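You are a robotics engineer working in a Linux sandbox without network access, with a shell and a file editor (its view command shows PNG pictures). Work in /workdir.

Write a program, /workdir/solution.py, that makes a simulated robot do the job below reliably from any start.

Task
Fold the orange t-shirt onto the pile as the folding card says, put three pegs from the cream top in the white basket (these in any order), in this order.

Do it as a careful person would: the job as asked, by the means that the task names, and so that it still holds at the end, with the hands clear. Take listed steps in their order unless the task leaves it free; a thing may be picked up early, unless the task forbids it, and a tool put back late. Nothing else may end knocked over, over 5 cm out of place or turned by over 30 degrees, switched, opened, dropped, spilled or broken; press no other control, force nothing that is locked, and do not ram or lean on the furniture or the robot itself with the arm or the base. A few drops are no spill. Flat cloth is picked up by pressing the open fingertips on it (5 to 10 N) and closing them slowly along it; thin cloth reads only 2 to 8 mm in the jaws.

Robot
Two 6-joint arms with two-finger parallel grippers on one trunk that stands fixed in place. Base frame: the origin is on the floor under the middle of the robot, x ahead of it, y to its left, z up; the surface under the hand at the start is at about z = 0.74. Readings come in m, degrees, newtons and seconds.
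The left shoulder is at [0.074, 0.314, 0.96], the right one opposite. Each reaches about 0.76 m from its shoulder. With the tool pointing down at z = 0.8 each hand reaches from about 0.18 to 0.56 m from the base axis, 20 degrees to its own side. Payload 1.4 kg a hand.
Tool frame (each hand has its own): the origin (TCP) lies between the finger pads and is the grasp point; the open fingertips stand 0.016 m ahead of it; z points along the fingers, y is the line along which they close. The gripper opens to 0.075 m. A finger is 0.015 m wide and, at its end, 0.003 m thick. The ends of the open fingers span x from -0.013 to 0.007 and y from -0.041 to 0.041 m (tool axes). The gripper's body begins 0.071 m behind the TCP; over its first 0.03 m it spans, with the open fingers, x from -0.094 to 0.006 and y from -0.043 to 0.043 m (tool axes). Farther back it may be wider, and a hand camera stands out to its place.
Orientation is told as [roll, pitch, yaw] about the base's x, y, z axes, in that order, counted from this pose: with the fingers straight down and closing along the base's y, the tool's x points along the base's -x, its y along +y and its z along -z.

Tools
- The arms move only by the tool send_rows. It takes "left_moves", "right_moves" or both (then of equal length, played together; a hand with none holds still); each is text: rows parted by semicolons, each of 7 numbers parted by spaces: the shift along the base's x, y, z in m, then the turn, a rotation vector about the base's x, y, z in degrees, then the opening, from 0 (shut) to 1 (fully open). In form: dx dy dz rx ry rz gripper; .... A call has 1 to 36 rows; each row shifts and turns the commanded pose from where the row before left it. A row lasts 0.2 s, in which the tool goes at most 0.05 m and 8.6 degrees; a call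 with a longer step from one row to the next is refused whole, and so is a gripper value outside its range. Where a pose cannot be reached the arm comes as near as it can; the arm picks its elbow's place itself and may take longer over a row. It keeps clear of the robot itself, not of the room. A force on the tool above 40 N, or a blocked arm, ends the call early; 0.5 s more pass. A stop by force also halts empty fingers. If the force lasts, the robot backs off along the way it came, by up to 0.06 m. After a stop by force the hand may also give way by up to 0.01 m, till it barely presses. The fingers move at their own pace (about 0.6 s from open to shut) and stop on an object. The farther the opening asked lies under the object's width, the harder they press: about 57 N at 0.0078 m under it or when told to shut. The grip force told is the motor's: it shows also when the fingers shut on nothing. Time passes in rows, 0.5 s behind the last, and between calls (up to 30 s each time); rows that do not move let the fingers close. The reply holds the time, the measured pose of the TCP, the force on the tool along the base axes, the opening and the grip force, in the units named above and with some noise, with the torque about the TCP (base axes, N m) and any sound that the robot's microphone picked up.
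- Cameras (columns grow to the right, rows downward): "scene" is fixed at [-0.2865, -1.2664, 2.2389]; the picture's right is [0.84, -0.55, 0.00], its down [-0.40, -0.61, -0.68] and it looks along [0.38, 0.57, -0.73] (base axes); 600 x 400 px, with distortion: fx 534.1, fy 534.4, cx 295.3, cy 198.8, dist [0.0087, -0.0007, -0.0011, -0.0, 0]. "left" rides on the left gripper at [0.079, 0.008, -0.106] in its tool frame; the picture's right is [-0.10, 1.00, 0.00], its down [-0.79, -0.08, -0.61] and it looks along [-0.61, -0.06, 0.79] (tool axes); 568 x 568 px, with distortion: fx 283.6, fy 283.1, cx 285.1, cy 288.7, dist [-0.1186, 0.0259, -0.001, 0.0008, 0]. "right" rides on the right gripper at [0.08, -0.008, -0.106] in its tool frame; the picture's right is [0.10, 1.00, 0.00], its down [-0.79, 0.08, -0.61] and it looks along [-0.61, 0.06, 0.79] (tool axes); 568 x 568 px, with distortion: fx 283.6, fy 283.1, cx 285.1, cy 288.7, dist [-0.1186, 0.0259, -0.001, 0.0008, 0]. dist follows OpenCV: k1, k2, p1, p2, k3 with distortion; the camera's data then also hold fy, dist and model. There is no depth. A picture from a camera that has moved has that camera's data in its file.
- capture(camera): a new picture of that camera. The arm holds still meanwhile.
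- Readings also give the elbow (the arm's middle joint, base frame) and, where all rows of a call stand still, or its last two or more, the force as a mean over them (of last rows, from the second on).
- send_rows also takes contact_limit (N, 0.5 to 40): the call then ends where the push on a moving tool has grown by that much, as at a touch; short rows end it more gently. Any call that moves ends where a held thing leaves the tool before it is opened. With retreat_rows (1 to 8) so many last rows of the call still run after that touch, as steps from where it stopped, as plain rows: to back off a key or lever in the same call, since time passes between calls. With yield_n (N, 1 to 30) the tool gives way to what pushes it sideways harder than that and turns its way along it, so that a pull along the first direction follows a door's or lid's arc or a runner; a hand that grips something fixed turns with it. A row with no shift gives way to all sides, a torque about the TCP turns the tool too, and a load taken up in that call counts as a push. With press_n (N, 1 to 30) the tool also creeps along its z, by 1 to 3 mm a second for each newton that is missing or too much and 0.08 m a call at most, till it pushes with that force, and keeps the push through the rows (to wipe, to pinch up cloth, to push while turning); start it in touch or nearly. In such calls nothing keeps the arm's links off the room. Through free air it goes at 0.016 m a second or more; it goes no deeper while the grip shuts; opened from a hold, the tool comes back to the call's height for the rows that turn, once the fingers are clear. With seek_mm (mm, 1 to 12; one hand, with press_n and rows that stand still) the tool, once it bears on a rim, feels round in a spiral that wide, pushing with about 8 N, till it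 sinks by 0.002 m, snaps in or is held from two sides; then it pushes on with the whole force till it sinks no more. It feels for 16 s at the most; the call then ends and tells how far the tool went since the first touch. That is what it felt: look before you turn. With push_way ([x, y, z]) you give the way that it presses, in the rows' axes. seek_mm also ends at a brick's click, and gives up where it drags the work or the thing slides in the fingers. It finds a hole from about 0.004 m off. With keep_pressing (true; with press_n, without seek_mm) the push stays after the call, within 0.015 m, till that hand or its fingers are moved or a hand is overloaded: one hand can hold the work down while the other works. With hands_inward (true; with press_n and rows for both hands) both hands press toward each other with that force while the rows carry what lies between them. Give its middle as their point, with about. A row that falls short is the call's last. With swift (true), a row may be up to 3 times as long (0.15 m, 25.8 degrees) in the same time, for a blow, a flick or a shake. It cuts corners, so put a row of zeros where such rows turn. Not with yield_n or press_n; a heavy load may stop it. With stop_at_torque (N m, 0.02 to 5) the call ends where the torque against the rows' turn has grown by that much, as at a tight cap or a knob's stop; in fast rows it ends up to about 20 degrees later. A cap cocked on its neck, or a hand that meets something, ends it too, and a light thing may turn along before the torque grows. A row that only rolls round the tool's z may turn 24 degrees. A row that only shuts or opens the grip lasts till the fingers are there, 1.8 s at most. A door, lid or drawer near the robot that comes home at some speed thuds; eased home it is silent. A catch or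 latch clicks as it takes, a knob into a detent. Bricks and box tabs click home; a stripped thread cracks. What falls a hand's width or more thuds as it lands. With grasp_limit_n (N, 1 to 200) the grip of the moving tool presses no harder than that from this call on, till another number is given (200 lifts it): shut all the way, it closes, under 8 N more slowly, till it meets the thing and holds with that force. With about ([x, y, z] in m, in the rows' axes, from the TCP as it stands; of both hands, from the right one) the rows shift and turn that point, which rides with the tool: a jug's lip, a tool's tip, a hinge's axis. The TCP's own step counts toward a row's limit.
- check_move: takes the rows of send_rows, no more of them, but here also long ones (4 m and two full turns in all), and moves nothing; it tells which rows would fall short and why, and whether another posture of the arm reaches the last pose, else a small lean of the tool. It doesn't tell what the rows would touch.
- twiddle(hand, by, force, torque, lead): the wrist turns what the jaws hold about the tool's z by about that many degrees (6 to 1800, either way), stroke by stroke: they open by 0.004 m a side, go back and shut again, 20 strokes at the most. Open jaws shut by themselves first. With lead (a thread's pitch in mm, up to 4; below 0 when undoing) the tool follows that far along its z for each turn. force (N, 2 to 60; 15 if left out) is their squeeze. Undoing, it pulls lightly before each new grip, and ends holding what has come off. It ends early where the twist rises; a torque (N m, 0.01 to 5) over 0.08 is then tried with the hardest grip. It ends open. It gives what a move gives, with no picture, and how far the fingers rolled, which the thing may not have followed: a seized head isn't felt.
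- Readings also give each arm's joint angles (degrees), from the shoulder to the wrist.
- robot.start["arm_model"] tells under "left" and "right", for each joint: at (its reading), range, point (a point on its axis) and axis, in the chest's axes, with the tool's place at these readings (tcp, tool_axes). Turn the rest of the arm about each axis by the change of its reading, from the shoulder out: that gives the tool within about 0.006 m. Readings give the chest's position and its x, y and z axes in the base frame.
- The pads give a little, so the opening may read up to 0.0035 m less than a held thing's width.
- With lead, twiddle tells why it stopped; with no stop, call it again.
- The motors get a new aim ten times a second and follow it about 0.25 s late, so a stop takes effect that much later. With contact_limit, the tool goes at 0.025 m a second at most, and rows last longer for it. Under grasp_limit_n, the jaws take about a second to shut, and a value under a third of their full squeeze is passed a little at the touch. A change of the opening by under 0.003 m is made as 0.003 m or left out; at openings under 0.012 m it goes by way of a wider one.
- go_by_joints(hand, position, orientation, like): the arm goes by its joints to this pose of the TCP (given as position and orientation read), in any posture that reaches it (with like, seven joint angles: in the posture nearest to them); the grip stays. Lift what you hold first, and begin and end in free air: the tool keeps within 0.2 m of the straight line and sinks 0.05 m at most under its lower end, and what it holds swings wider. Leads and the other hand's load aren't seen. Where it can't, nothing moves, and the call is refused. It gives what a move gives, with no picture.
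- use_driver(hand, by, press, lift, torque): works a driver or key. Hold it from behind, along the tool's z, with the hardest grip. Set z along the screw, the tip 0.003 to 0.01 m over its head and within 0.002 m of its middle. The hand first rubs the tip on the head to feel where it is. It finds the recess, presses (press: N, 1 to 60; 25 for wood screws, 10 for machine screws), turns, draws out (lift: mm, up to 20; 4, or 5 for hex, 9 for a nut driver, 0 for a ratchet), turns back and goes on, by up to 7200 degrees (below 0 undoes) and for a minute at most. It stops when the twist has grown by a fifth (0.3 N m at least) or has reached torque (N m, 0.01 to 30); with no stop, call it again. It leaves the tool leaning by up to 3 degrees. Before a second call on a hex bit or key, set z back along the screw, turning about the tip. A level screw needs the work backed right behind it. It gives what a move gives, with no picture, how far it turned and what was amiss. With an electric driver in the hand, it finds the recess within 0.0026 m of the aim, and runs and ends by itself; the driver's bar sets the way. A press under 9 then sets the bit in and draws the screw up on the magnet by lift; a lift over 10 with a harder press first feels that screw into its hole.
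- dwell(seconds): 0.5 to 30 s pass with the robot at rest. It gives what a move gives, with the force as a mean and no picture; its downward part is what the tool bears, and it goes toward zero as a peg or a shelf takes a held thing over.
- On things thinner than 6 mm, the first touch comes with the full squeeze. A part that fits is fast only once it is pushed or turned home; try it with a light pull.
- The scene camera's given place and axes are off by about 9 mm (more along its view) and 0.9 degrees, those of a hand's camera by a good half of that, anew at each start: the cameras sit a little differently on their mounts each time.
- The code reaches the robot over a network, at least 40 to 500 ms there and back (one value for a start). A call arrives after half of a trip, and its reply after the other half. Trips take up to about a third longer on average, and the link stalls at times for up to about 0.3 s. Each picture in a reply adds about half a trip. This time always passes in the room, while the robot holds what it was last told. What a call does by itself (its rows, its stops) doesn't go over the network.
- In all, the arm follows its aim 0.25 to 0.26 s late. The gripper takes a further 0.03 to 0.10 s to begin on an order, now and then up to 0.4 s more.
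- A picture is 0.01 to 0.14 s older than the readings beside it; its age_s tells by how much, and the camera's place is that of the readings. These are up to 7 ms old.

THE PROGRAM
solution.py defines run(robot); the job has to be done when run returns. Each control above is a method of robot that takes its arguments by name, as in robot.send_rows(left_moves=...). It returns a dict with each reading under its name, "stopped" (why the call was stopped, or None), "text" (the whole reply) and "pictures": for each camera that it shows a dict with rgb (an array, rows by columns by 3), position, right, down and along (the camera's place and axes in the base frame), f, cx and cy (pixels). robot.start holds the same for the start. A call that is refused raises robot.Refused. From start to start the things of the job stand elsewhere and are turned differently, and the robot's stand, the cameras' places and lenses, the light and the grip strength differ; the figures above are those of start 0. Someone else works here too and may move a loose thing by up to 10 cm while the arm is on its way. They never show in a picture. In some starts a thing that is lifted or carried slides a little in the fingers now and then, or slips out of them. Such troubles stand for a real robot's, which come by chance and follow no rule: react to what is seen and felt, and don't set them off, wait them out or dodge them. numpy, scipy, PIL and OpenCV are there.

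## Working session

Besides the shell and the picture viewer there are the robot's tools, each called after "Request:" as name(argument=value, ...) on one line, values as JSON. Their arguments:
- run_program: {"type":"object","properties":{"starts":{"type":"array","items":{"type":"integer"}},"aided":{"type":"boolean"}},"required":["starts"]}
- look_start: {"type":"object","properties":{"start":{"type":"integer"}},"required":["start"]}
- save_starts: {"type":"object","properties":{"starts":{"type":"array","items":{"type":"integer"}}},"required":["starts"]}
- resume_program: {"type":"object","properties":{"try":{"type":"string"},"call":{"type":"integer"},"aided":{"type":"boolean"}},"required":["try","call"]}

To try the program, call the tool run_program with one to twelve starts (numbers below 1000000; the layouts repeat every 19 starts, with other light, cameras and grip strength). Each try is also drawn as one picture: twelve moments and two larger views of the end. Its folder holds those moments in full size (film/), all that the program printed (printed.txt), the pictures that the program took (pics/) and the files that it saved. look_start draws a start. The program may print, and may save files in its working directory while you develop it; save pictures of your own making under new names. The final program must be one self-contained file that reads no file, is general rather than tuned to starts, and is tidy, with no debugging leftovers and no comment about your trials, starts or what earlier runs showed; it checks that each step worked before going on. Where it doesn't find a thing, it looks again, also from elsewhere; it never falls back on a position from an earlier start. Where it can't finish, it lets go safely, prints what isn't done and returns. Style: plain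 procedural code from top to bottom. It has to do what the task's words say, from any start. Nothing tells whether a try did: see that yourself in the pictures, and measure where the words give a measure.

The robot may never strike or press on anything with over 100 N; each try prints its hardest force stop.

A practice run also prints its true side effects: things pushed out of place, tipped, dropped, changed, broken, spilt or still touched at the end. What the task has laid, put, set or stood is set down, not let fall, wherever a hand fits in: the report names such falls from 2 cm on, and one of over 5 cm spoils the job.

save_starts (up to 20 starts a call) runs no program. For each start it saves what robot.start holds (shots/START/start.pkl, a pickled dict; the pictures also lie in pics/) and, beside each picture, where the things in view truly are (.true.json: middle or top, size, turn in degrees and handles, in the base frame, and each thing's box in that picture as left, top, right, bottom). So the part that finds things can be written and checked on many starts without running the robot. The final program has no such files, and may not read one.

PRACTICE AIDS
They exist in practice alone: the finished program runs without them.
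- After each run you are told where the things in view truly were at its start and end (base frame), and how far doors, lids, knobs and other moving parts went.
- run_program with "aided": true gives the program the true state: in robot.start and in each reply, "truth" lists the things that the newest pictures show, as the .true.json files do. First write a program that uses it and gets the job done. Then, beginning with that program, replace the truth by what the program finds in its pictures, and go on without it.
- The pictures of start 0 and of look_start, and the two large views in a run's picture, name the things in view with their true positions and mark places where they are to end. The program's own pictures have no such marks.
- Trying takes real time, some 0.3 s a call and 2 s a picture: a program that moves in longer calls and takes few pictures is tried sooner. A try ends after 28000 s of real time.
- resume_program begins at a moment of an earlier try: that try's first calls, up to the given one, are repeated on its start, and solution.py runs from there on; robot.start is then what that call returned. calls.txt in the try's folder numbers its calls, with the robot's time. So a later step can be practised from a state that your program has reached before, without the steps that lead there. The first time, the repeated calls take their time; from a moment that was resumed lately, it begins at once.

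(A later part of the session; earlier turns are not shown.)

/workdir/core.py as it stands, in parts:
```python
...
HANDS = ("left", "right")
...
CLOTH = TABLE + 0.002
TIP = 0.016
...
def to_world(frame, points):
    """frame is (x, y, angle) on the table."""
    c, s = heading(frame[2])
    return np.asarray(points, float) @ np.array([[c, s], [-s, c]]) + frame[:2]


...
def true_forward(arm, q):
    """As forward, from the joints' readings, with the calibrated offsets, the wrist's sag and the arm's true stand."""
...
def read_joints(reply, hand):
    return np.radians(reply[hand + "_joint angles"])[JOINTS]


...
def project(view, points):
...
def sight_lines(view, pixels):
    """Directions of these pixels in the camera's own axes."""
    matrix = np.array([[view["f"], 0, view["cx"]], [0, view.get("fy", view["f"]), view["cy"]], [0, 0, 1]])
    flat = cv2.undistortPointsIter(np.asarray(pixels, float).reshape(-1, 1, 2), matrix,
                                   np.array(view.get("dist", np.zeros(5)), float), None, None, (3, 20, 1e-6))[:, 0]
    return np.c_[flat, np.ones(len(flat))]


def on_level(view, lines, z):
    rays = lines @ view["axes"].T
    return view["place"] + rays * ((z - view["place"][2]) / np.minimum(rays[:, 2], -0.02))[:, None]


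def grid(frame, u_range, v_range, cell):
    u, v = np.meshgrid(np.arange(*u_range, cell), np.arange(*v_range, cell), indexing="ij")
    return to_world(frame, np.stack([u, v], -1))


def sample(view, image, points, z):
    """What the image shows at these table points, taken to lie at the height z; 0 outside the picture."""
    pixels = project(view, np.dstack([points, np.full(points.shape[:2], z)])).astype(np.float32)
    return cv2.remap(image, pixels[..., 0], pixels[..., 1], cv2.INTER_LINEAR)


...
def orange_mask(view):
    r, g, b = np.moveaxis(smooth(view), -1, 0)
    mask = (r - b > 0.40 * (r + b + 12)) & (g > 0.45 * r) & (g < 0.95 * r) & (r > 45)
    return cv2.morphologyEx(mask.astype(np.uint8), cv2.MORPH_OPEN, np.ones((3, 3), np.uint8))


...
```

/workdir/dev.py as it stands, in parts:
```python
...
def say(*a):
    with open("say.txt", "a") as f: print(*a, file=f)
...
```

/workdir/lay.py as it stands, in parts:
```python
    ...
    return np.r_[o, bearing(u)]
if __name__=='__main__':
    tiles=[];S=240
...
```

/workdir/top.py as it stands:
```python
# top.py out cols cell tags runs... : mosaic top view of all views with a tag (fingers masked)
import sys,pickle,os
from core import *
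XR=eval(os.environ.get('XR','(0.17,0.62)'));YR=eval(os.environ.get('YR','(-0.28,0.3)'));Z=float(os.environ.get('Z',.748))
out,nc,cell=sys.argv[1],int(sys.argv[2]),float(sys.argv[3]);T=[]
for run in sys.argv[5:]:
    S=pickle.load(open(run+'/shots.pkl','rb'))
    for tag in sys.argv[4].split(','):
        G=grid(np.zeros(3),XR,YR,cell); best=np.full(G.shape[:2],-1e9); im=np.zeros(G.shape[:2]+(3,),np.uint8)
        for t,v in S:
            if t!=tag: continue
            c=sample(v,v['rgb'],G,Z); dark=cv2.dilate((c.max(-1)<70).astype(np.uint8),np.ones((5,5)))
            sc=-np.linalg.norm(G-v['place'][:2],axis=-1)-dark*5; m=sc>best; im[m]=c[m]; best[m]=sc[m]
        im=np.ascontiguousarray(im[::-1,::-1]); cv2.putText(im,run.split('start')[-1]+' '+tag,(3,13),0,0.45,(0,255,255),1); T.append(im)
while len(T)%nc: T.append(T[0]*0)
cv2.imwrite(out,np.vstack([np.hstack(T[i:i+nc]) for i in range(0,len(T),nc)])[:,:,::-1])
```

```bash
cd /workdir; R="runs/011_start18 runs/011_start37 runs/011_start56 runs/011_start6 runs/011_start16 runs/011_start75"; for r in $R; do echo == $r; grep -h "variant\|pinched\|NEAR\|SLID\|FAR\|PACKET\|stop=[^N]\|reach\|Error" $r/say.txt | cut -c1-170; done; XR="(0.15,0.62)" YR="(-0.42,0.18)" python3 top.py v/a.png 6 0.0019 near4,far4,half5 $R
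```

```text
== runs/011_start18
variant {'end': 'hem', 'k': 0.5}
pinched {'left': 0.0036, 'right': 0.0025} l [12.1 -3.1 -8.1] rot [-3.1  0.1 -0.2] r [ 0.6 11.3 -1.3] rot [-1.6  4.   0.1]
NEAR [-5.871   1.419   8.0012] 279 [0.0945 0.088 ]
SLID [  5.536   -1.6508 -18.6725] 293 [0.0954 0.0876]
pinched {'left': 0.0029, 'right': 0.0023} l [ 2.2  0.7 -8. ] rot [-1.6 -0.2 -0.3] r [ 6.   1.  -0.7] rot [1.  0.5 0.5]
FAR [0.1068 0.0704] [0.0836 0.1082] None
pinched {'right': 0.0042} r [ 2.9  6.  -0.8] rot [-1.4 -0.5 -0.5]
PACKET [  2.8009  13.4185 -42.0508] 248 None
pinched {'right': 0.004} r [ 2.2 -4.8 -4.2] rot [ 1.  -0.5 -0.3]
== runs/011_start37
variant {'end': 'hem', 'k': 0.25}
pinched {'left': 0.0035, 'right': 0.0031} l [ 8.9 -2.  -4.3] rot [-2.6  0.3 -0.2] r [ 3.4  9.2 -8.1] rot [-1.4  2.5 -0. ]
NEAR [-7.2453  3.3292 21.7155] 283 [0.0866 0.0762]
SLID [  4.4871  -1.384  -19.9731] 296 [0.0868 0.0766]
pinched {'left': 0.0043, 'right': 0.0023} l [ 1.9 -1.2 -4.6] rot [-1.6 -0.2 -0.3] r [  4.2   0.8 -13.3] rot [1.9 0.4 0.3]
FAR [0.0965 0.0567] [0.0861 0.1137] None
pinched {'right': 0.0035} r [  1.5   3.7 -11. ] rot [-1.2 -0.5 -0.4]
PACKET [  9.7792  -3.6241 -11.1882] 249 None
pinched {'right': 0.0062} r [  3.5  -2.8 -15.6] rot [ 0.9 -0.4 -0.6]
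== runs/011_start56
variant {'end': 'collar', 'k': 0.5}
pinched {'left': 0.0031, 'right': 0.0023} l [ 9.5 -1.6 -7.2] rot [-2.7 -0.1 -0.2] r [  3.4   8.2 -11.8] rot [-1.8  1.6 -0.5]
NEAR [-5.305   2.2424 18.4116] 294 [0.0858 0.0796]
SLID [-0.5626  0.1324 -0.3919] 296 [0.0874 0.0796]
pinched {'left': 0.0031, 'right': 0.0023} l [ 1.4 -0.7 -7.7] rot [-1.5 -0.3 -0. ] r [  6.4   1.5 -17.1] rot [1.3 0.6 0.2]
FAR [0.0939 0.0599] [0.088  0.1156] None
pinched {'right': 0.0023} r [ -2.3   4.  -15.9] rot [-0.6 -0.4  0.1]
PACKET [ 1.4886 -7.7377  3.2077] 334 None
pinched {'right': 0.0074} r [  4.8  11.3 -13.3] rot [-2.2 -1.2 -0.1]
== runs/011_start6
variant {'end': 'collar', 'k': 0.25}
pinched {'left': 0.0032, 'right': 0.0034} l [ 8.5 -1.4 -5.9] rot [-2.2 -0.1 -0.6] r [  8.9   2.6 -12.7] rot [1.2 0.5 0.3]
NEAR [-3.8227  1.7092 19.6234] 325 [0.0877 0.0947]
SLID [ 0.746   1.6515 -0.923 ] 295 [0.0888 0.0946]
pinched {'left': 0.0034, 'right': 0.0022} l [ 5.3 -2.1 -6.6] rot [-1.6 -0.  -0.3] r [  0.6  -0.3 -14.4] rot [ 1.2 -0.8 -0.1]
FAR [0.0941 0.0703] [0.0908 0.0977] None
pinched {'right': 0.0025} r [ -0.5   5.  -14.7] rot [-2.  -0.3  0.2]
PACKET [ 1.3819 -6.8804  4.7748] 306 None
pinched {'right': 0.011} r [  4.5  10.6 -11.6] rot [-2.6 -0.5  0.1]
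== runs/011_start16
variant {'end': 'hem', 'k': 0.85}
pinched {'left': 0.0036, 'right': 0.0022} l [ 9.1 -0.2 -8.2] rot [-2.9 -0.4 -0.5] r [11.   4.1 -9.8] rot [-2.7  0.8  0.1]
NEAR [-8.5299 -1.086  24.3885] 331 [0.0956 0.0847]
SLID [ 1.914   1.5935 -5.3222] 295 [0.0946 0.0885]
pinched {'left': 0.004, 'right': 0.002} l [ 6.2 -3.  -8.3] rot [-1.8 -0.2 -0.5] r [11.3  4.3 -6.6] rot [ 1.8 -1.5 -0.5]
FAR [0.1124 0.0583] [0.0824 0.1243] None
pinched {'right': 0.0038} r [ 0.8  4.3 -7.3] rot [-1.7 -1.  -0.4]
PACKET [-3.2524  7.1032 -1.7545] 275 None
pinched {'right': 0.0084} r [ 2.2 -3.3 -9.5] rot [ 1.1 -0.5 -0.5]
== runs/011_start75
variant {'end': 'hem', 'k': 0.5, 'wide': True}
pinched {'left': 0.0034, 'right': 0.002} l [11.3 -2.8 -6.6] rot [-2.7  0.1 -0.2] r [ 1.3  7.7 -5.5] rot [-1.4  2.2 -0.4]
NEAR [-5.4678  0.9216  4.5744] 305 [0.0951 0.0848]
SLID [ 1.3623  0.7412 -2.3479] 291 [0.0966 0.0854]
pinched {'left': 0.0034, 'right': 0.0024} l [ 3.3 -1.6 -6.1] rot [-1.6 -0.5 -0. ] r [ 8.7  0.7 -7.3] rot [ 1.8 -0.2  0.4]
FAR [0.1154 0.065 ] [0.0795 0.1176] None
pinched {'right': 0.0037} r [ 8.5  6.  -5.7] rot [ 2.4 -0.8  0.1]
PACKET [ 10.1797 -19.0483 -80.9052] 187 None
pinched {'right': 0.0061} r [ 2.5 -4.2 -8.6] rot [ 1.  -0.2 -0.3]
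```

View /workdir/v/a.png

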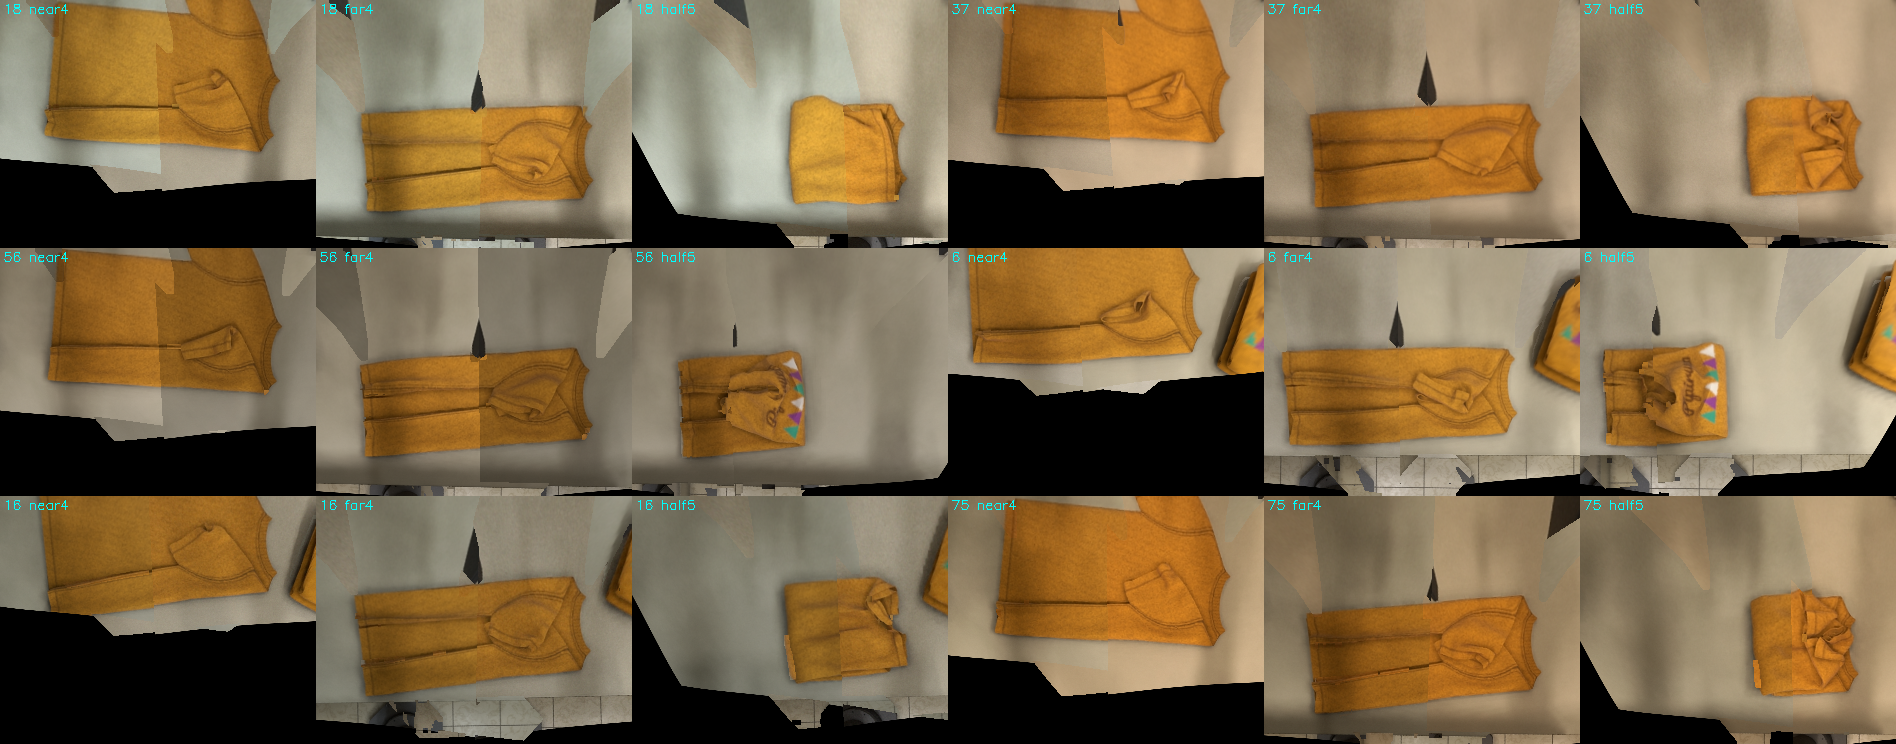

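```bash
cd /workdir && cat > obs.py <<'EOF'
# obs.py out cols zoom y0,y1,x0,x1 tags runs... : upright crops of hand-camera shots
import sys,pickle
from core import *
out,nc,z=sys.argv[1],int(sys.argv[2]),float(sys.argv[3]); y0,y1,x0,x1=map(int,sys.argv[4].split(',')); T=[]
for run in sys.argv[6:]:
    S=pickle.load(open(run+'/shots.pkl','rb'))
    for sp in sys.argv[5].split(','):
        tag,_,cam=sp.partition(':')
        for t,v in S:
            if t==tag and v['name']!='scene' and (not cam or v['name']==cam):
                im=np.ascontiguousarray(cv2.resize(v['rgb'][::-1,::-1][y0:y1,x0:x1],None,fx=z,fy=z,interpolation=cv2.INTER_CUBIC))
                cv2.putText(im,run.split('start')[-1]+' '+t+' '+v['name'][0],(3,13),0,0.45,(0,255,255),1); T.append(im)
while len(T)%nc: T.append(T[0]*0)
cv2.imwrite(out,np.vstack([np.hstack(T[i:i+nc]) for i in range(0,len(T),nc)])[:,:,::-1])
EOF
python3 obs.py v/a.png 6 0.55 0,568,0,568 half1,half2,half3,pick1,pick2,lay0,lay1,lay2,done runs/011_start18
```

```text
(no output)
```

View /workdir/v/a.png

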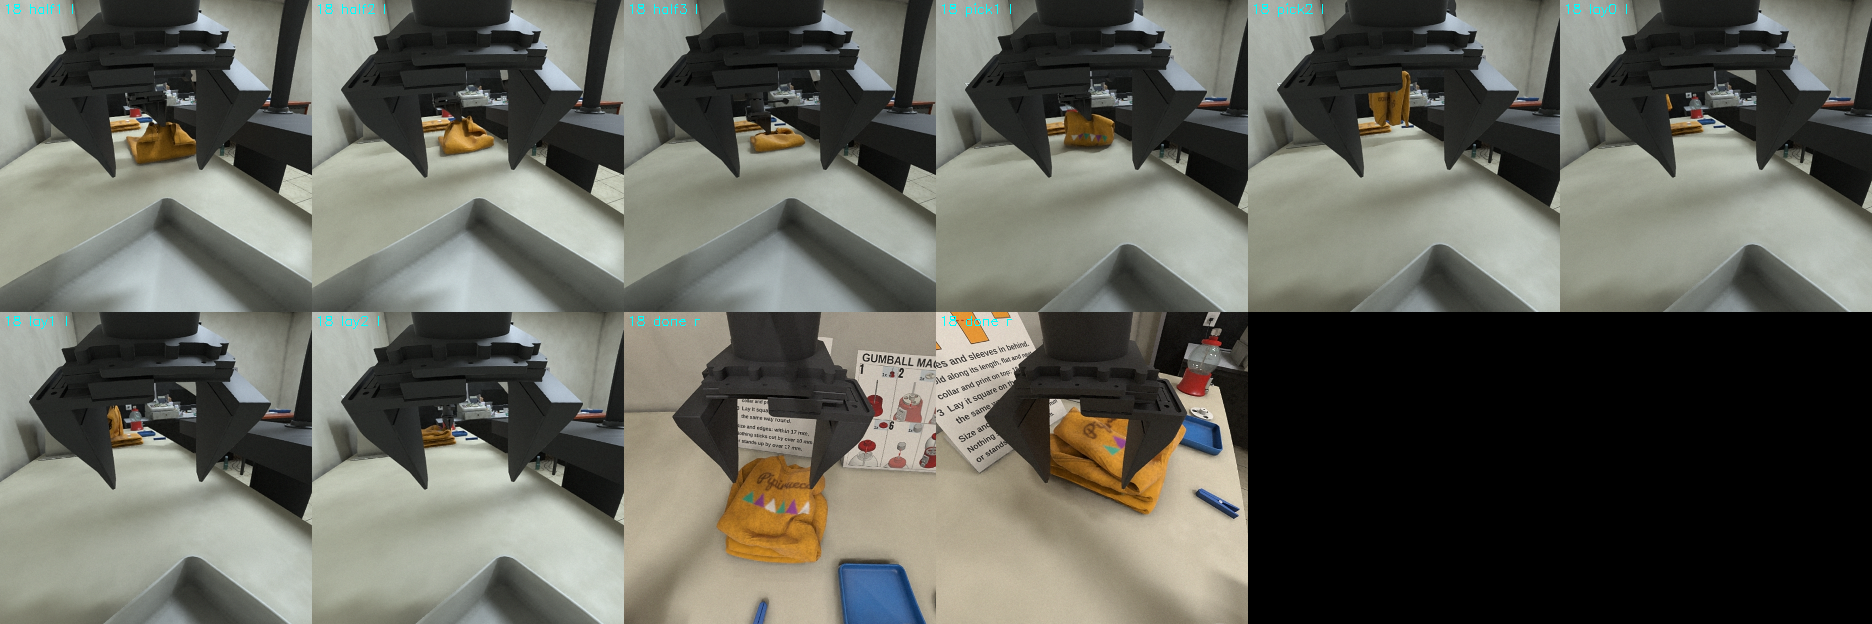

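```bash
cd /workdir && R="runs/011_start18 runs/011_start37 runs/011_start56 runs/011_start16"; python3 obs.py v/a.png 6 1.5 140,310,190,400 half1,half2,half3,pick0,pick1,pick2 $R; R="runs/011_start18 runs/011_start37 runs/011_start56 runs/011_start6 runs/011_start16 runs/011_start75"; python3 obs.py v/b.png 6 1.0 160,470,130,440 done $R
```

```text
(no output)
```

View /workdir/v/a.png

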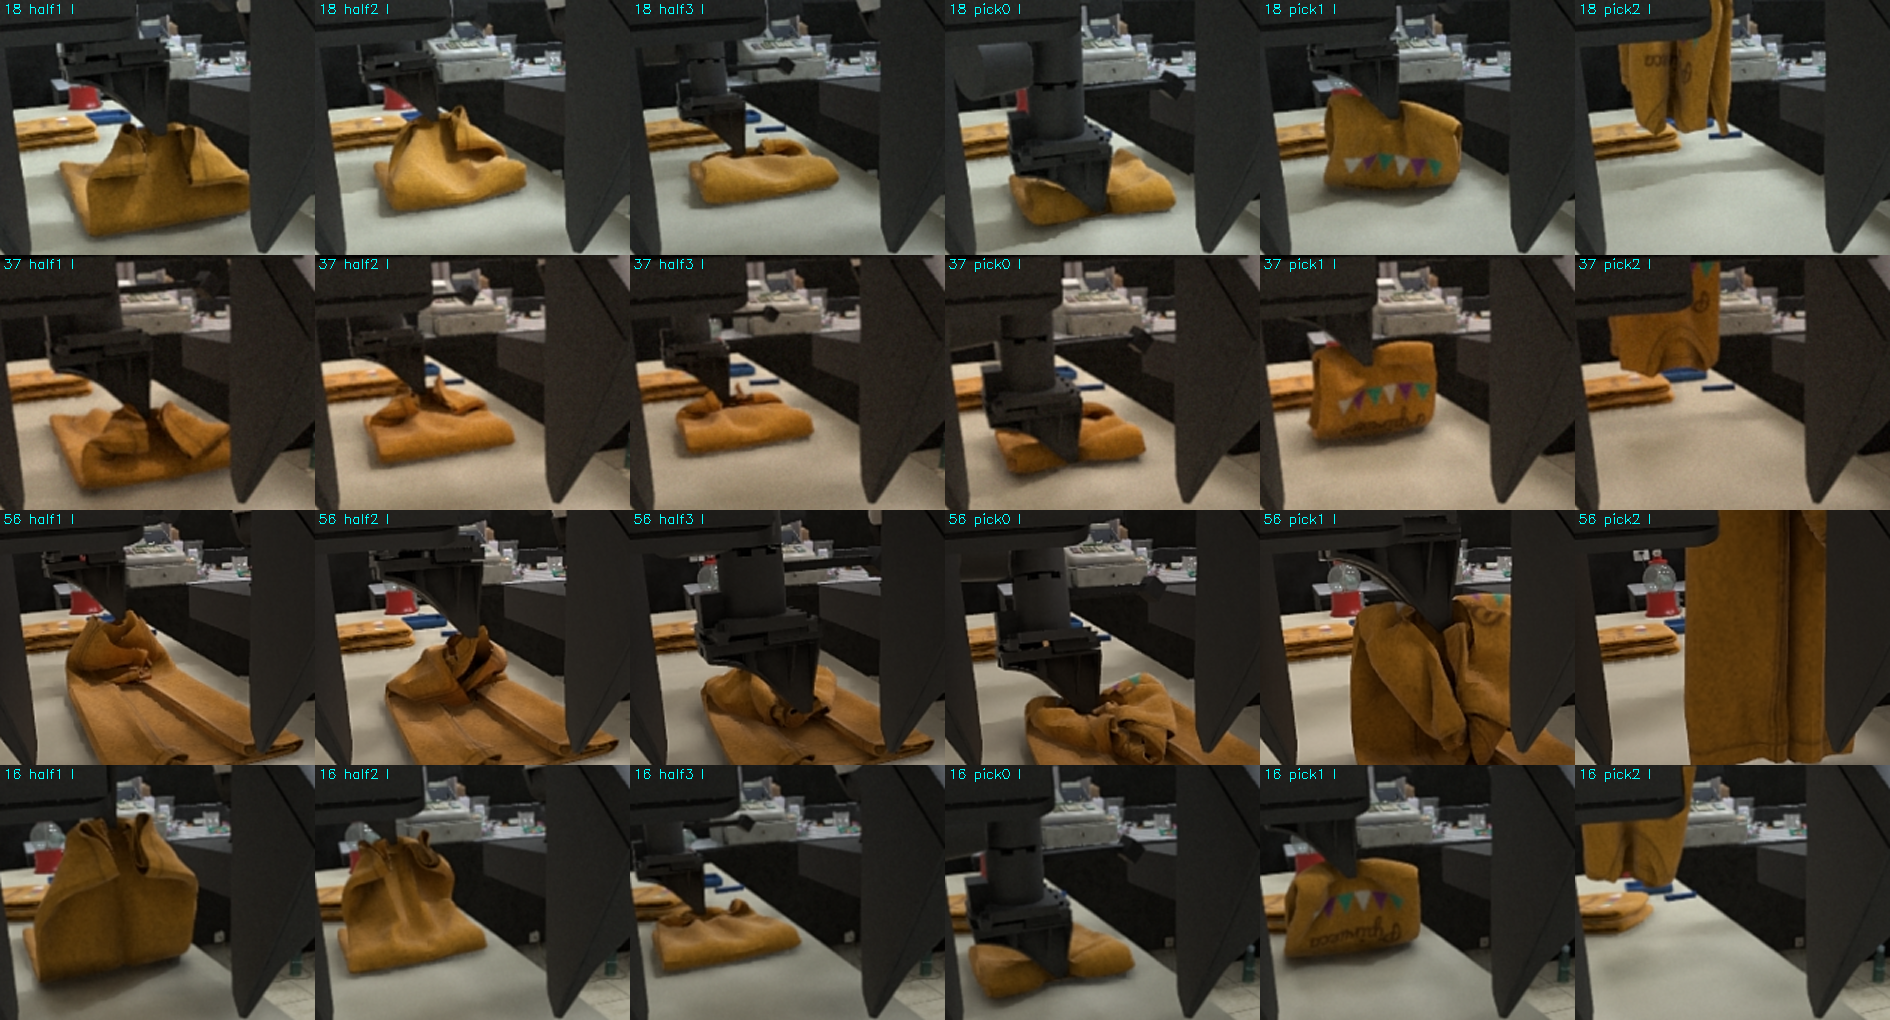

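View /workdir/v/b.png

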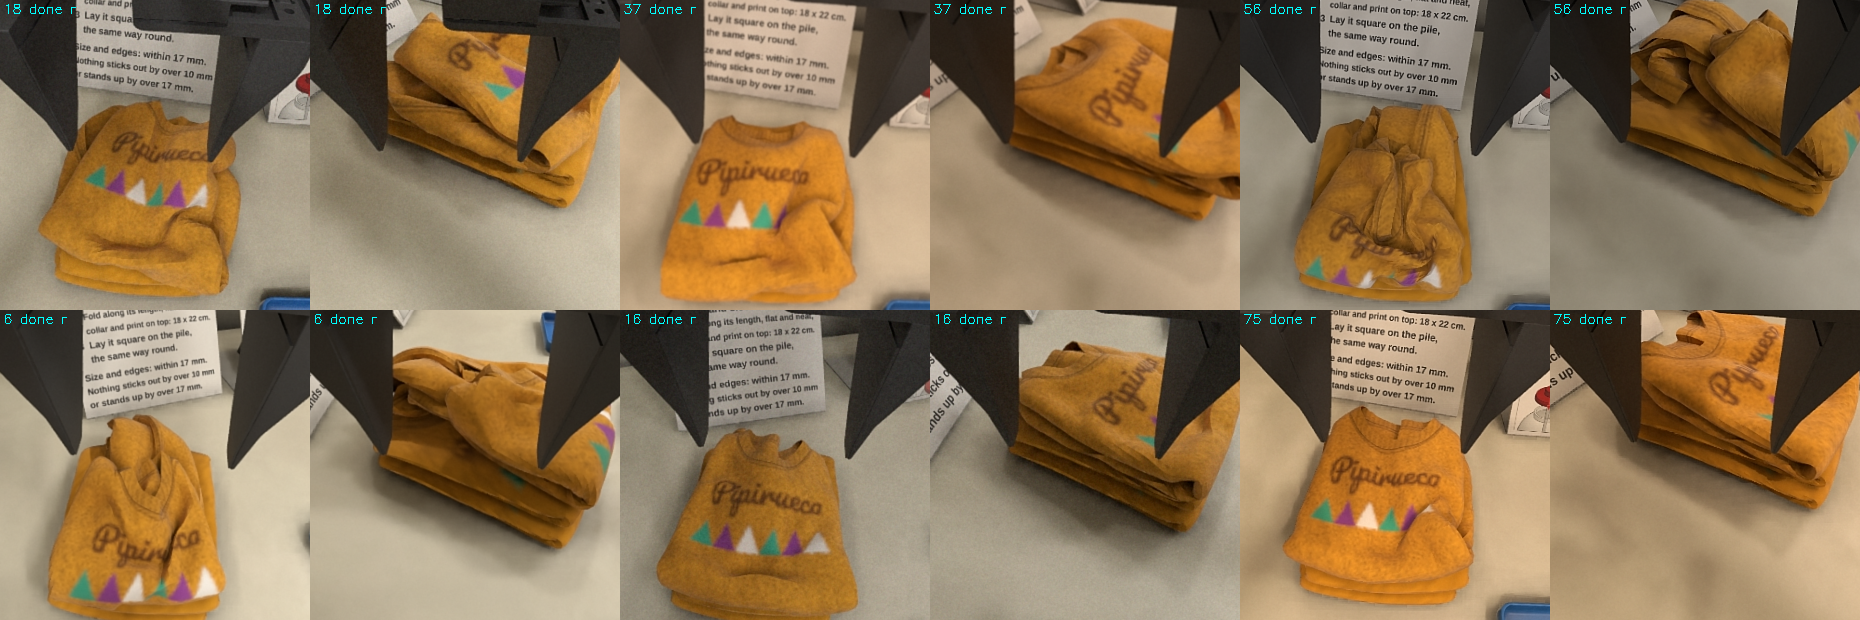

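```bash
cd /workdir && R="runs/011_start18 runs/011_start37 runs/011_start56 runs/011_start6 runs/011_start16 runs/011_start75"; python3 obs.py v/a.png 6 1.55 270,470,200,400 near4:right,far4:right $R; for r in $R; do grep -h "grasp right\|^end\|^settled" $r/say.txt | cut -c1-150; echo; done
```

```text
grasp right 0.0 0.5 lean 25 yaw -66
end l [-2.8 -1.5  7.1] rot [-0.4 -0.2 -0.1] r [2.3 3.7 9.3] rot [-1.   0.8 -0.6]
settled l [0.3 0.9 0.4] rot [-0.4 -0.2 -0.2] r [1.4 1.4 1.1] rot [-1.1  0.4 -0.3]
grasp right 0.0 0.28 lean 0 yaw 73
end l [-0.1  1.7  0.4] rot [0.4 0.4 0.2] r [ 6.8 -0.6  7.1] rot [ 0.9 -0.2 -0.3]
settled l [-0.3  0.   0.3] rot [0.2 0.2 0.3] r [-0.8 -0.8 -0.8] rot [ 0.7 -0.1 -0.3]

grasp right 0.0 0.5 lean 21 yaw -67
end l [-2.9 -0.6  6.6] rot [-0.4 -0.1 -0.2] r [-0.2  4.9  9.4] rot [-0.9  1.1 -0.7]
settled l [-0.6 -0.5  1.9] rot [-0.3 -0.1 -0.3] r [2.6 2.2 1. ] rot [-1.1  0.8 -0.4]
grasp right 0.0 0.28 lean 0 yaw 73
end l [-1.4  1.4  1.7] rot [0.3 0.6 0.3] r [ 6.1 -0.8  5.4] rot [ 0.6  0.2 -0.3]
settled l [-1.   2.   1.7] rot [0.3 0.6 0.2] r [-0.6  0.3 -0.6] rot [ 0.7  0.1 -0.4]

grasp right 0.0 0.5 lean 16 yaw -67
end l [-1.2 -1.3  6. ] rot [-0.5 -0.3 -0.1] r [-1.3  3.1  8.5] rot [-0.4  1.1 -0.4]
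settled l [ 0.1 -0.4  1.1] rot [-0.5 -0.3 -0.2] r [ 0.6  1.4 -0.7] rot [-0.4  1.  -0.2]
grasp right 0.0 0.28 lean 0 yaw 74
end l [2.6 1.3 0.9] rot [0. 0. 0.] r [ 4.  -0.3  6.2] rot [ 0.6  0.1 -0.3]
settled l [ 0.9 -0.1 -0.7] rot [-0.1 -0.   0.1] r [-0.2 -0.3 -0.1] rot [ 0.6  0.1 -0.2]

grasp right 0.0 0.28 lean 0 yaw -252
end l [-2.6 -2.3  8.9] rot [-0.6 -0.   0. ] r [-4.5 -0.   5.3] rot [-0.4  0.3  0.3]
settled l [ 1.4 -0.3  2.1] rot [-0.9 -0.2  0. ] r [0.6 0.8 1. ] rot [-0.1  0.3  0.2]
grasp right 0.0 0.28 lean 14 yaw 74
end l [-1.   2.4  1.2] rot [0.2 0.5 0.1] r [1.7 1.7 4.9] rot [-0.1 -1.1 -0.4]
settled l [-1.7  2.   0.5] rot [0.3 0.6 0.1] r [1.  1.  0.9] rot [ 0.  -1.1 -0.4]

grasp right 0.0 0.28 lean 0 yaw -69
end l [-3.2 -0.5  6.8] rot [-0.2  0.2 -0.5] r [-2.9 -0.6  7.5] rot [ 0.   0.4 -0.1]
settled l [-1.3  0.3 -1.2] rot [-0.1  0.3 -0.4] r [-1.4 -0.5 -0.9] rot [ 0.2  0.5 -0.1]
grasp right 0.0 0.28 lean 21 yaw 74
end l [ 1.8  0.7 -1.6] rot [-0.1  0.5  0.3] r [3.1 2.4 6.2] rot [-0.  -1.3 -0.3]
settled l [ 1.2  1.1 -2. ] rot [-0.1  0.5  0.3] r [ 0.7  0.9 -0.1] rot [ 0.2 -1.2 -0.3]

grasp right 0.0 0.5 lean 21 yaw -66
end l [-1.2 -0.9  5.3] rot [-0.5 -0.  -0.1] r [ 1.8  1.4 10.7] rot [-1.2  0.8 -0.5]
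settled l [ 0.6 -0.5  1.5] rot [-0.6 -0.1 -0.2] r [ 1.6  0.7 -0.6] rot [-1.1  0.6 -0.5]
grasp right 0.0 0.28 lean 0 yaw 74
end l [2.5 0.2 2.1] rot [-0.2  0.1  0.2] r [ 3.1 -0.4  6.6] rot [ 0.5  0.2 -0.4]
settled l [ 1.  -0.4 -0.6] rot [-0.3 -0.   0.3] r [ 0.7 -0.8 -1.1] rot [ 0.5  0.2 -0.3]
```

View /workdir/v/a.png

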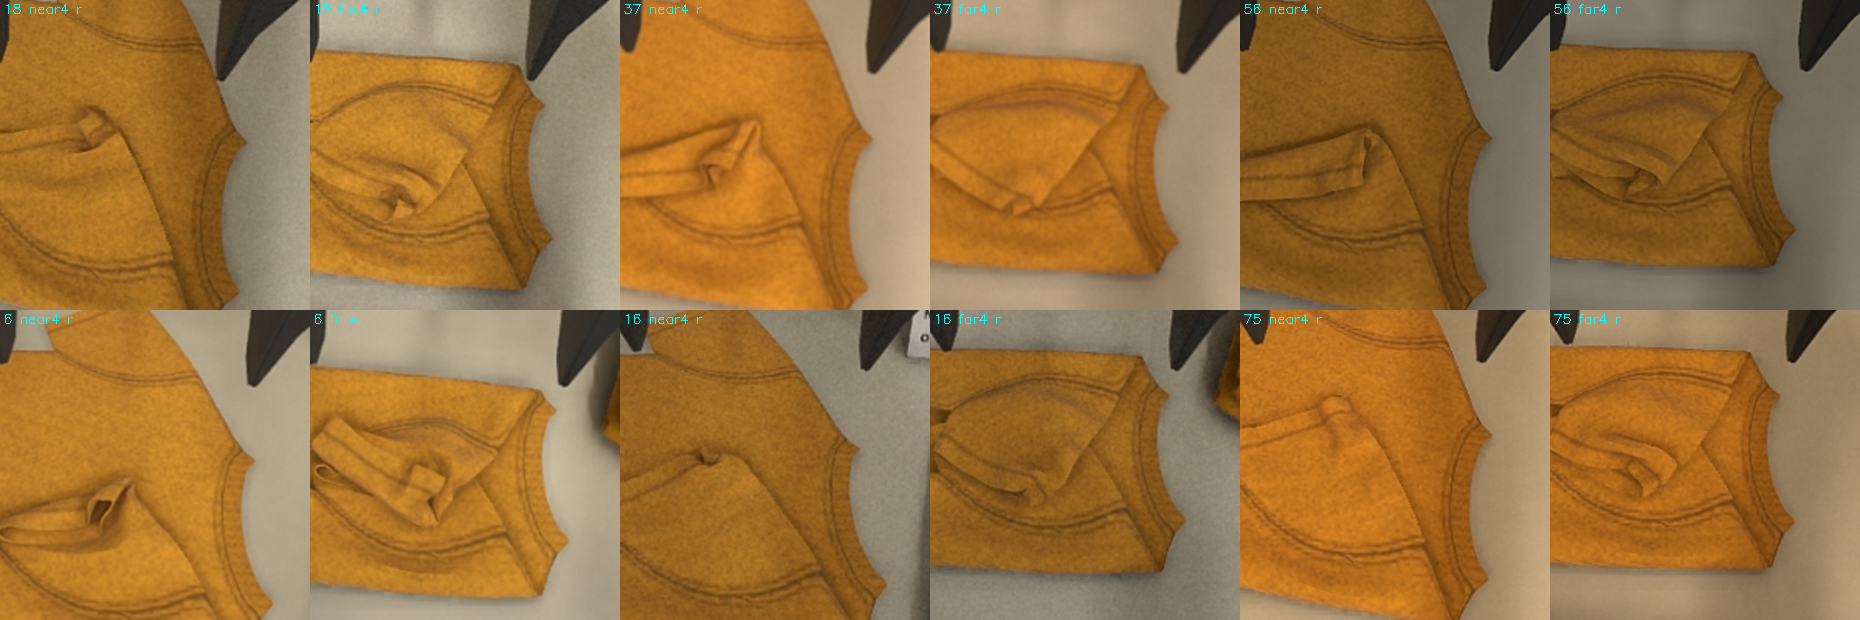

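```bash
cd /workdir && python3 -c "
import pickle,numpy as np
for n in (18,37,16,75):
  L=pickle.load(open(f'runs/011_start{n}/log.pkl','rb'))
  last=None;o=[]
  for i,(a,b,c) in enumerate(L):
    for t in c.get('truth',[]):
        if t['name']=='orange t-shirt' and 'centre' in t:
            if t['centre']!=last: o.append((i,t['centre'][2],t.get('open',None)))
            last=t['centre'];T=t
  print(n,[(a,b) for a,b,c in o])
print(T)
"; grep -h MARK runs/011_start16/say.txt
```

```text
18 [(0, 0.742), (18, 0.742), (19, 0.742), (20, 0.746), (21, 0.745), (22, 0.744), (30, 0.744), (31, 0.744), (32, 0.744), (39, 0.744), (40, 0.748), (41, 0.747), (42, 0.747), (49, 0.747), (50, 0.759), (52, 0.759), (54, 0.754), (55, 0.753), (57, 0.752), (63, 0.752), (65, 0.751), (66, 0.752), (68, 0.786), (70, 0.858), (71, 0.937), (72, 0.937), (73, 0.931), (74, 0.931), (75, 0.925), (76, 0.92), (77, 0.853), (78, 0.851), (79, 0.799), (80, 0.798), (81, 0.798), (82, 0.798)]
37 [(0, 0.742), (19, 0.742), (20, 0.742), (21, 0.742), (22, 0.746), (23, 0.745), (29, 0.745), (30, 0.745), (31, 0.745), (32, 0.745), (38, 0.745), (40, 0.745), (41, 0.748), (43, 0.748), (50, 0.748), (51, 0.755), (53, 0.757), (55, 0.755), (56, 0.755), (57, 0.755), (58, 0.754), (65, 0.753), (67, 0.753), (69, 0.792), (70, 0.792), (71, 0.866), (72, 0.947), (73, 0.947), (74, 0.95), (75, 0.94), (76, 0.935), (77, 0.941), (78, 0.86), (79, 0.859), (80, 0.798), (81, 0.798), (82, 0.798), (83, 0.798)]
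16 [(0, 0.742), (20, 0.742), (21, 0.745), (23, 0.744), (30, 0.744), (31, 0.744), (32, 0.744), (37, 0.744), (38, 0.744), (39, 0.747), (41, 0.746), (49, 0.746), (50, 0.78), (52, 0.774), (54, 0.753), (55, 0.752), (57, 0.752), (64, 0.751), (65, 0.751), (67, 0.793), (68, 0.793), (69, 0.866), (70, 0.948), (71, 0.948), (72, 0.955), (73, 0.939), (74, 0.938), (75, 0.938), (76, 0.867), (78, 0.799), (79, 0.799), (81, 0.798)]
75 [(0, 0.742), (18, 0.742), (20, 0.742), (21, 0.746), (22, 0.745), (23, 0.744), (29, 0.744), (30, 0.744), (31, 0.744), (38, 0.744), (39, 0.747), (41, 0.746), (48, 0.747), (49, 0.763), (51, 0.764), (52, 0.763), (53, 0.755), (54, 0.754), (55, 0.755), (56, 0.754), (64, 0.753), (65, 0.753), (67, 0.791), (68, 0.791), (69, 0.86), (70, 0.939), (71, 0.939), (72, 0.946), (73, 0.941), (74, 0.941), (75, 0.941), (76, 0.863), (77, 0.863), (78, 0.798), (79, 0.797), (80, 0.797), (81, 0.797)]
{'name': 'orange t-shirt', 'centre': [0.428, -0.58, 0.797], 'corners': [[0.524, -0.655, 0.8], [0.558, -0.533, 0.78], [0.354, -0.485, 0.799], [0.358, -0.663, 0.812]], 'top_z': 0.837, 'own_corners': [[0.558, -0.533, 0.78], [0.529, -0.634, 0.783], [0.434, -0.542, 0.804], [0.421, -0.61, 0.801]], 'lies_open': 0.24, 'neck': [0.532, -0.588, 0.798]}
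MARK survey call 16
MARK near call 26
MARK slid call 35
MARK far call 44
MARK far call 44
MARK half call 61
```

```bash
cd /workdir && cat > tr.py <<'EOF'
# tr.py runs... : truth of the shirt at each mark and at the end
import pickle,sys,re,numpy as np
for run in sys.argv[1:]:
    L=pickle.load(open(run+'/log.pkl','rb')); marks=dict(re.findall(r'MARK (\w+) call (\d+)',open(run+'/say.txt').read())); marks['end']=len(L)-1
    o=[]
    for tag,n in marks.items():
        for a,b,c in L[:int(n)+1][::-1]:
            T=[t for t in c.get('truth',[]) if t['name']=='orange t-shirt' and 'centre' in t]
            if T: t=T[0]; o.append(f"{tag} {1000*(t['centre'][2]-.74):.0f}/{1000*(t['top_z']-.74):.0f}"); break
    print(run[-9:],' | '.join(o),'open',t['lies_open'])
EOF
python3 tr.py runs/011_start*
```

```text
1_start16 survey 2/8 | near 4/21 | slid 4/21 | far 6/24 | half 12/39 | end 58/91 open 0.23
1_start18 survey 2/8 | near 4/21 | slid 4/24 | far 7/25 | half 12/46 | end 58/97 open 0.27
1_start37 survey 2/8 | near 5/33 | slid 5/34 | far 8/30 | half 14/56 | end 58/94 open 0.25
1_start56 survey 2/8 | near 5/30 | slid 5/29 | far 8/34 | half 18/71 | end 63/111 open 0.21
11_start6 survey 2/8 | near 5/32 | slid 4/30 | far 8/37 | half 16/62 | end 62/109 open 0.21
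1_start75 survey 2/8 | near 4/24 | slid 4/23 | far 6/26 | half 14/56 | end 57/97 open 0.24
```

```bash
cd /workdir && cat > hm.py <<'EOF'
# hm.py out tag runs... : plane-sweep height map around the truth's shirt middle; env R (half size), BASE (z of what it lies on)
import sys,pickle,os
from core import *
def height_map(V,frame,R,z0,z1,cell=0.0015,win=9):
    G=grid(frame,(-R,R),(-R,R),cell); zs=np.arange(z0,z1,.001); C=[]
    ims=[]
    for v in V:
        g=v['rgb'].astype(np.float32)[...,:2].mean(-1); dark=cv2.dilate(((v['rgb'].max(-1)<75)&(np.ptp(v['rgb'].astype(int),axis=-1)<25)).astype(np.uint8),np.ones((5,5)))
        ims.append((np.log(cv2.GaussianBlur(g,(0,0),.6)+5),(1-dark).astype(np.float32)))
    for z in zs:
        P=[]
        for v,(g,m) in zip(V,ims):
            a=sample(v,g,G,z); w=sample(v,m,G,z)>.99; a=(a-cv2.GaussianBlur(a,(0,0),2.5))*w; a=a/np.sqrt(cv2.GaussianBlur(a*a,(0,0),2.5)+1e-5); P.append((a,w))
        s=sum(P[i][0]*P[j][0] for i in range(len(P)) for j in range(i)); n=sum((P[i][1]&P[j][1])*1. for i in range(len(P)) for j in range(i))
        C.append(cv2.GaussianBlur((s/np.maximum(n,1)).astype(np.float32),(0,0),win/3))
    C=np.array(C); C=(C+np.roll(C,1,0)+np.roll(C,-1,0))/3
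    H=cv2.medianBlur(zs[C.argmax(0)].astype(np.float32),5); Q=C.max(0)
    cols=[cv2.remap(v['rgb'],*np.moveaxis(project(v,np.dstack([G,H])).astype(np.float32),-1,0),cv2.INTER_LINEAR) for v in V]
    return H,Q,cols,G
if __name__=='__main__':
  R=float(os.environ.get('R',.16)); T=[]
  for run in sys.argv[3:]:
    S=pickle.load(open(run+'/shots.pkl','rb'))
    for tag in sys.argv[2].split(','):
        V=[v for t,v in S if t==tag and v['name']!='scene']
        if not V: continue
        base=.782 if tag.startswith('done') else .74
        P=np.vstack([on_level(v,sight_lines(v,np.argwhere(orange_mask(v)[::4,::4]>0)[:,::-1]*4.),base+.02) for v in V[:1]]); 
        st=pickle.load(open(run+'/mark_half.pkl','rb'))
        f=st[1]['pile'] if base>.75 else np.r_[to_world(st[2]['shirt'],[.11,0]),st[2]['shirt'][2]]
        H,Q,cols,G=height_map(V,f,R,base-.006,base+.07)
        h=cv2.applyColorMap(np.clip((H-base)/.06*255,0,255).astype(np.uint8),cv2.COLORMAP_TURBO)[...,::-1].copy(); h[Q<.22]//=4
        n=H.shape[0]; core=(slice(n//2-55,n//2+55),slice(n//2-45,n//2+45)); good=Q[core]>.22
        print(run[-8:],tag,'pct',np.round((np.percentile(H[core][good],[5,25,50,75,95,99])-base)*1000),good.mean().round(2))
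        for im in (cols[0],h):
            im=np.ascontiguousarray(cv2.resize(im[::-1,::-1],None,fx=1.45,fy=1.45)); c=im.shape[0]//2; k=1.45/.0015
            cv2.rectangle(im,(int(c-.0945*k),int(c-.1145*k)),(int(c+.0945*k),int(c+.1145*k)),(255,255,255))
            cv2.putText(im,run.split('start')[-1]+' '+tag,(3,13),0,0.45,(0,255,255),1); T.append(im)
  nc=6
  while len(T)%nc: T.append(T[0]*0)
  cv2.imwrite(sys.argv[1],np.vstack([np.hstack(T[i:i+nc]) for i in range(0,len(T),nc)])[:,:,::-1])
EOF
python3 hm.py v/a.png half5,done runs/011_start{16,18,37}
```

```text
_start16 half5 pct [-3. 16. 37. 51. 67. 69.] 0.89
_start16 done pct [ 1. 23. 32. 40. 55. 69.] 0.75
_start18 half5 pct [12. 23. 27. 31. 41. 46.] 0.99
_start18 done pct [-4.  6. 23. 34. 48. 66.] 0.58
_start37 half5 pct [11. 28. 33. 41. 57. 62.] 0.98
_start37 done pct [ 1. 18. 33. 43. 63. 69.] 0.71
```

View /workdir/v/a.png

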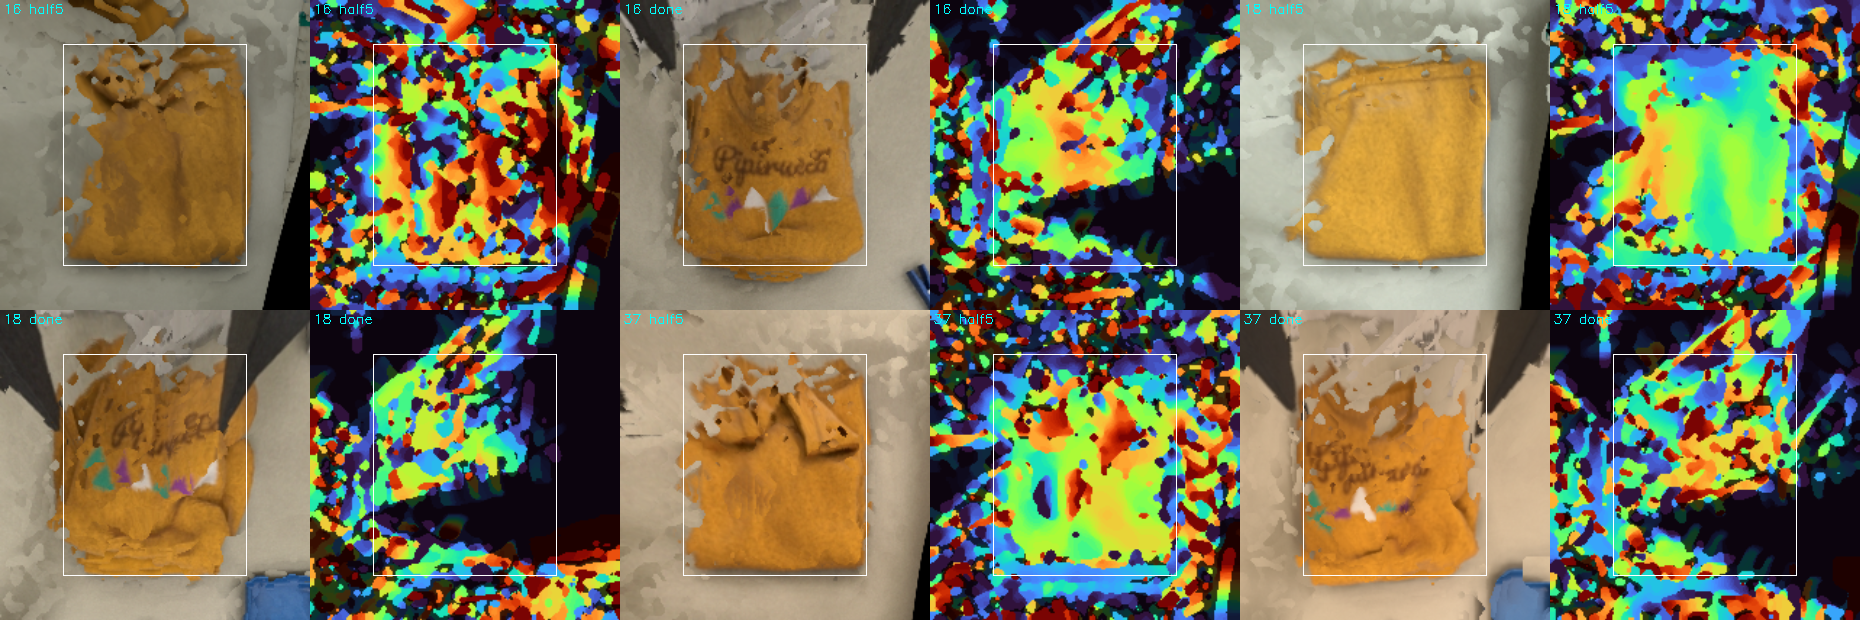

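```bash
cd /workdir
cat > t4.py <<'EOF'
import pickle,sys,glob
from core import *
np.set_printoptions(precision=1,suppress=True,linewidth=200)
for run in sys.argv[1:]:
    L=pickle.load(open(run+'/log.pkl','rb')); st=pickle.load(open(run+'/mark_survey.pkl','rb'))[1]
    for h in HANDS:
        out=[];seq=[]
        for i,(a,b,c) in enumerate(L):
            if h+'_moves' not in b: continue
            tcp,ax=true_forward(st[h],read_joints(c,h))[:2]; tip=tcp+TIP*ax[:,2]; F=c[h+'_force'][2]
            if tip[2]<.757 and c[h+'_width']>.009: seq.append(f"{(tip[2]-CLOTH)*1000:.0f}@{F:.0f}")
            elif seq: out.append(f"r{r:.2f} "+' '.join(seq)); seq=[]
            r=np.linalg.norm(tip[:2]-st[h]['base'])
        print(run[-7:],h[0],' | '.join(out))
EOF
python3 t4.py runs/011_start*
```

```text
start16 l r0.37 15@1 12@2 -2@8 | r0.34 2@2 1@4 0@9 1@9 | r0.49 -2@8
start16 r r0.23 11@1 10@1 -3@10 | r0.23 1@2 -0@4 -1@8 -1@8 | r0.53 -0@9 | r0.48 9@-0 -1@9 | r0.34 -0@7
start18 l r0.34 10@3 -2@10 | r0.32 2@2 1@4 1@8 1@10 | r0.47 9@1 -2@10
start18 r r0.16 7@3 4@11 | r0.20 14@2 6@6 6@5 5@4 5@4 | r0.50 5@10 | r0.46 6@10 | r0.32 5@10
start37 l r0.34 14@1 11@2 1@12 1@9 | r0.33 5@4 5@9 5@8 | r0.47 12@1 3@9 3@10
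start37 r r0.16 8@2 6@2 -2@6 -3@10 | r0.21 1@2 -2@1 -2@3 | r0.49 11@0 -6@5 -7@9 | r0.46 -5@8 | r0.32 -5@4 -6@11
start56 l r0.34 11@1 9@0 -2@11 -2@10 | r0.33 2@2 1@4 1@5 2@8 2@8 | r0.46 9@1 -1@9 -1@10
start56 r r0.16 6@2 5@1 -5@3 -6@9 | r0.21 1@2 -4@2 -6@4 -6@8 -6@9 | r0.50 -9@6 -10@10 | r0.28 11@2 9@1 -9@5 -10@9 | r0.33 -2@6 -3@9
_start6 l r0.34 14@1 13@1 -0@10 -0@10 -0@11 | r0.30 3@3 3@3 3@9 3@9 | r0.46 -0@8
_start6 r r0.23 10@1 9@2 -7@5 -7@14 -7@9 | r0.23 1@2 -5@3 -5@5 -5@6 | r0.51 3@0 -8@8 | r0.29 14@2 11@1 -8@4 -9@10 | r0.37 -1@6 -2@9 -2@10
start75 l r0.34 13@2 -1@11 -0@9 | r0.33 3@3 3@8 3@8 | r0.47 14@1 1@8
start75 r r0.16 7@2 -0@9 0@8 | r0.20 1@3 0@5 -0@6 | r0.50 -1@7 | r0.45 -0@8 | r0.31 0@9
```

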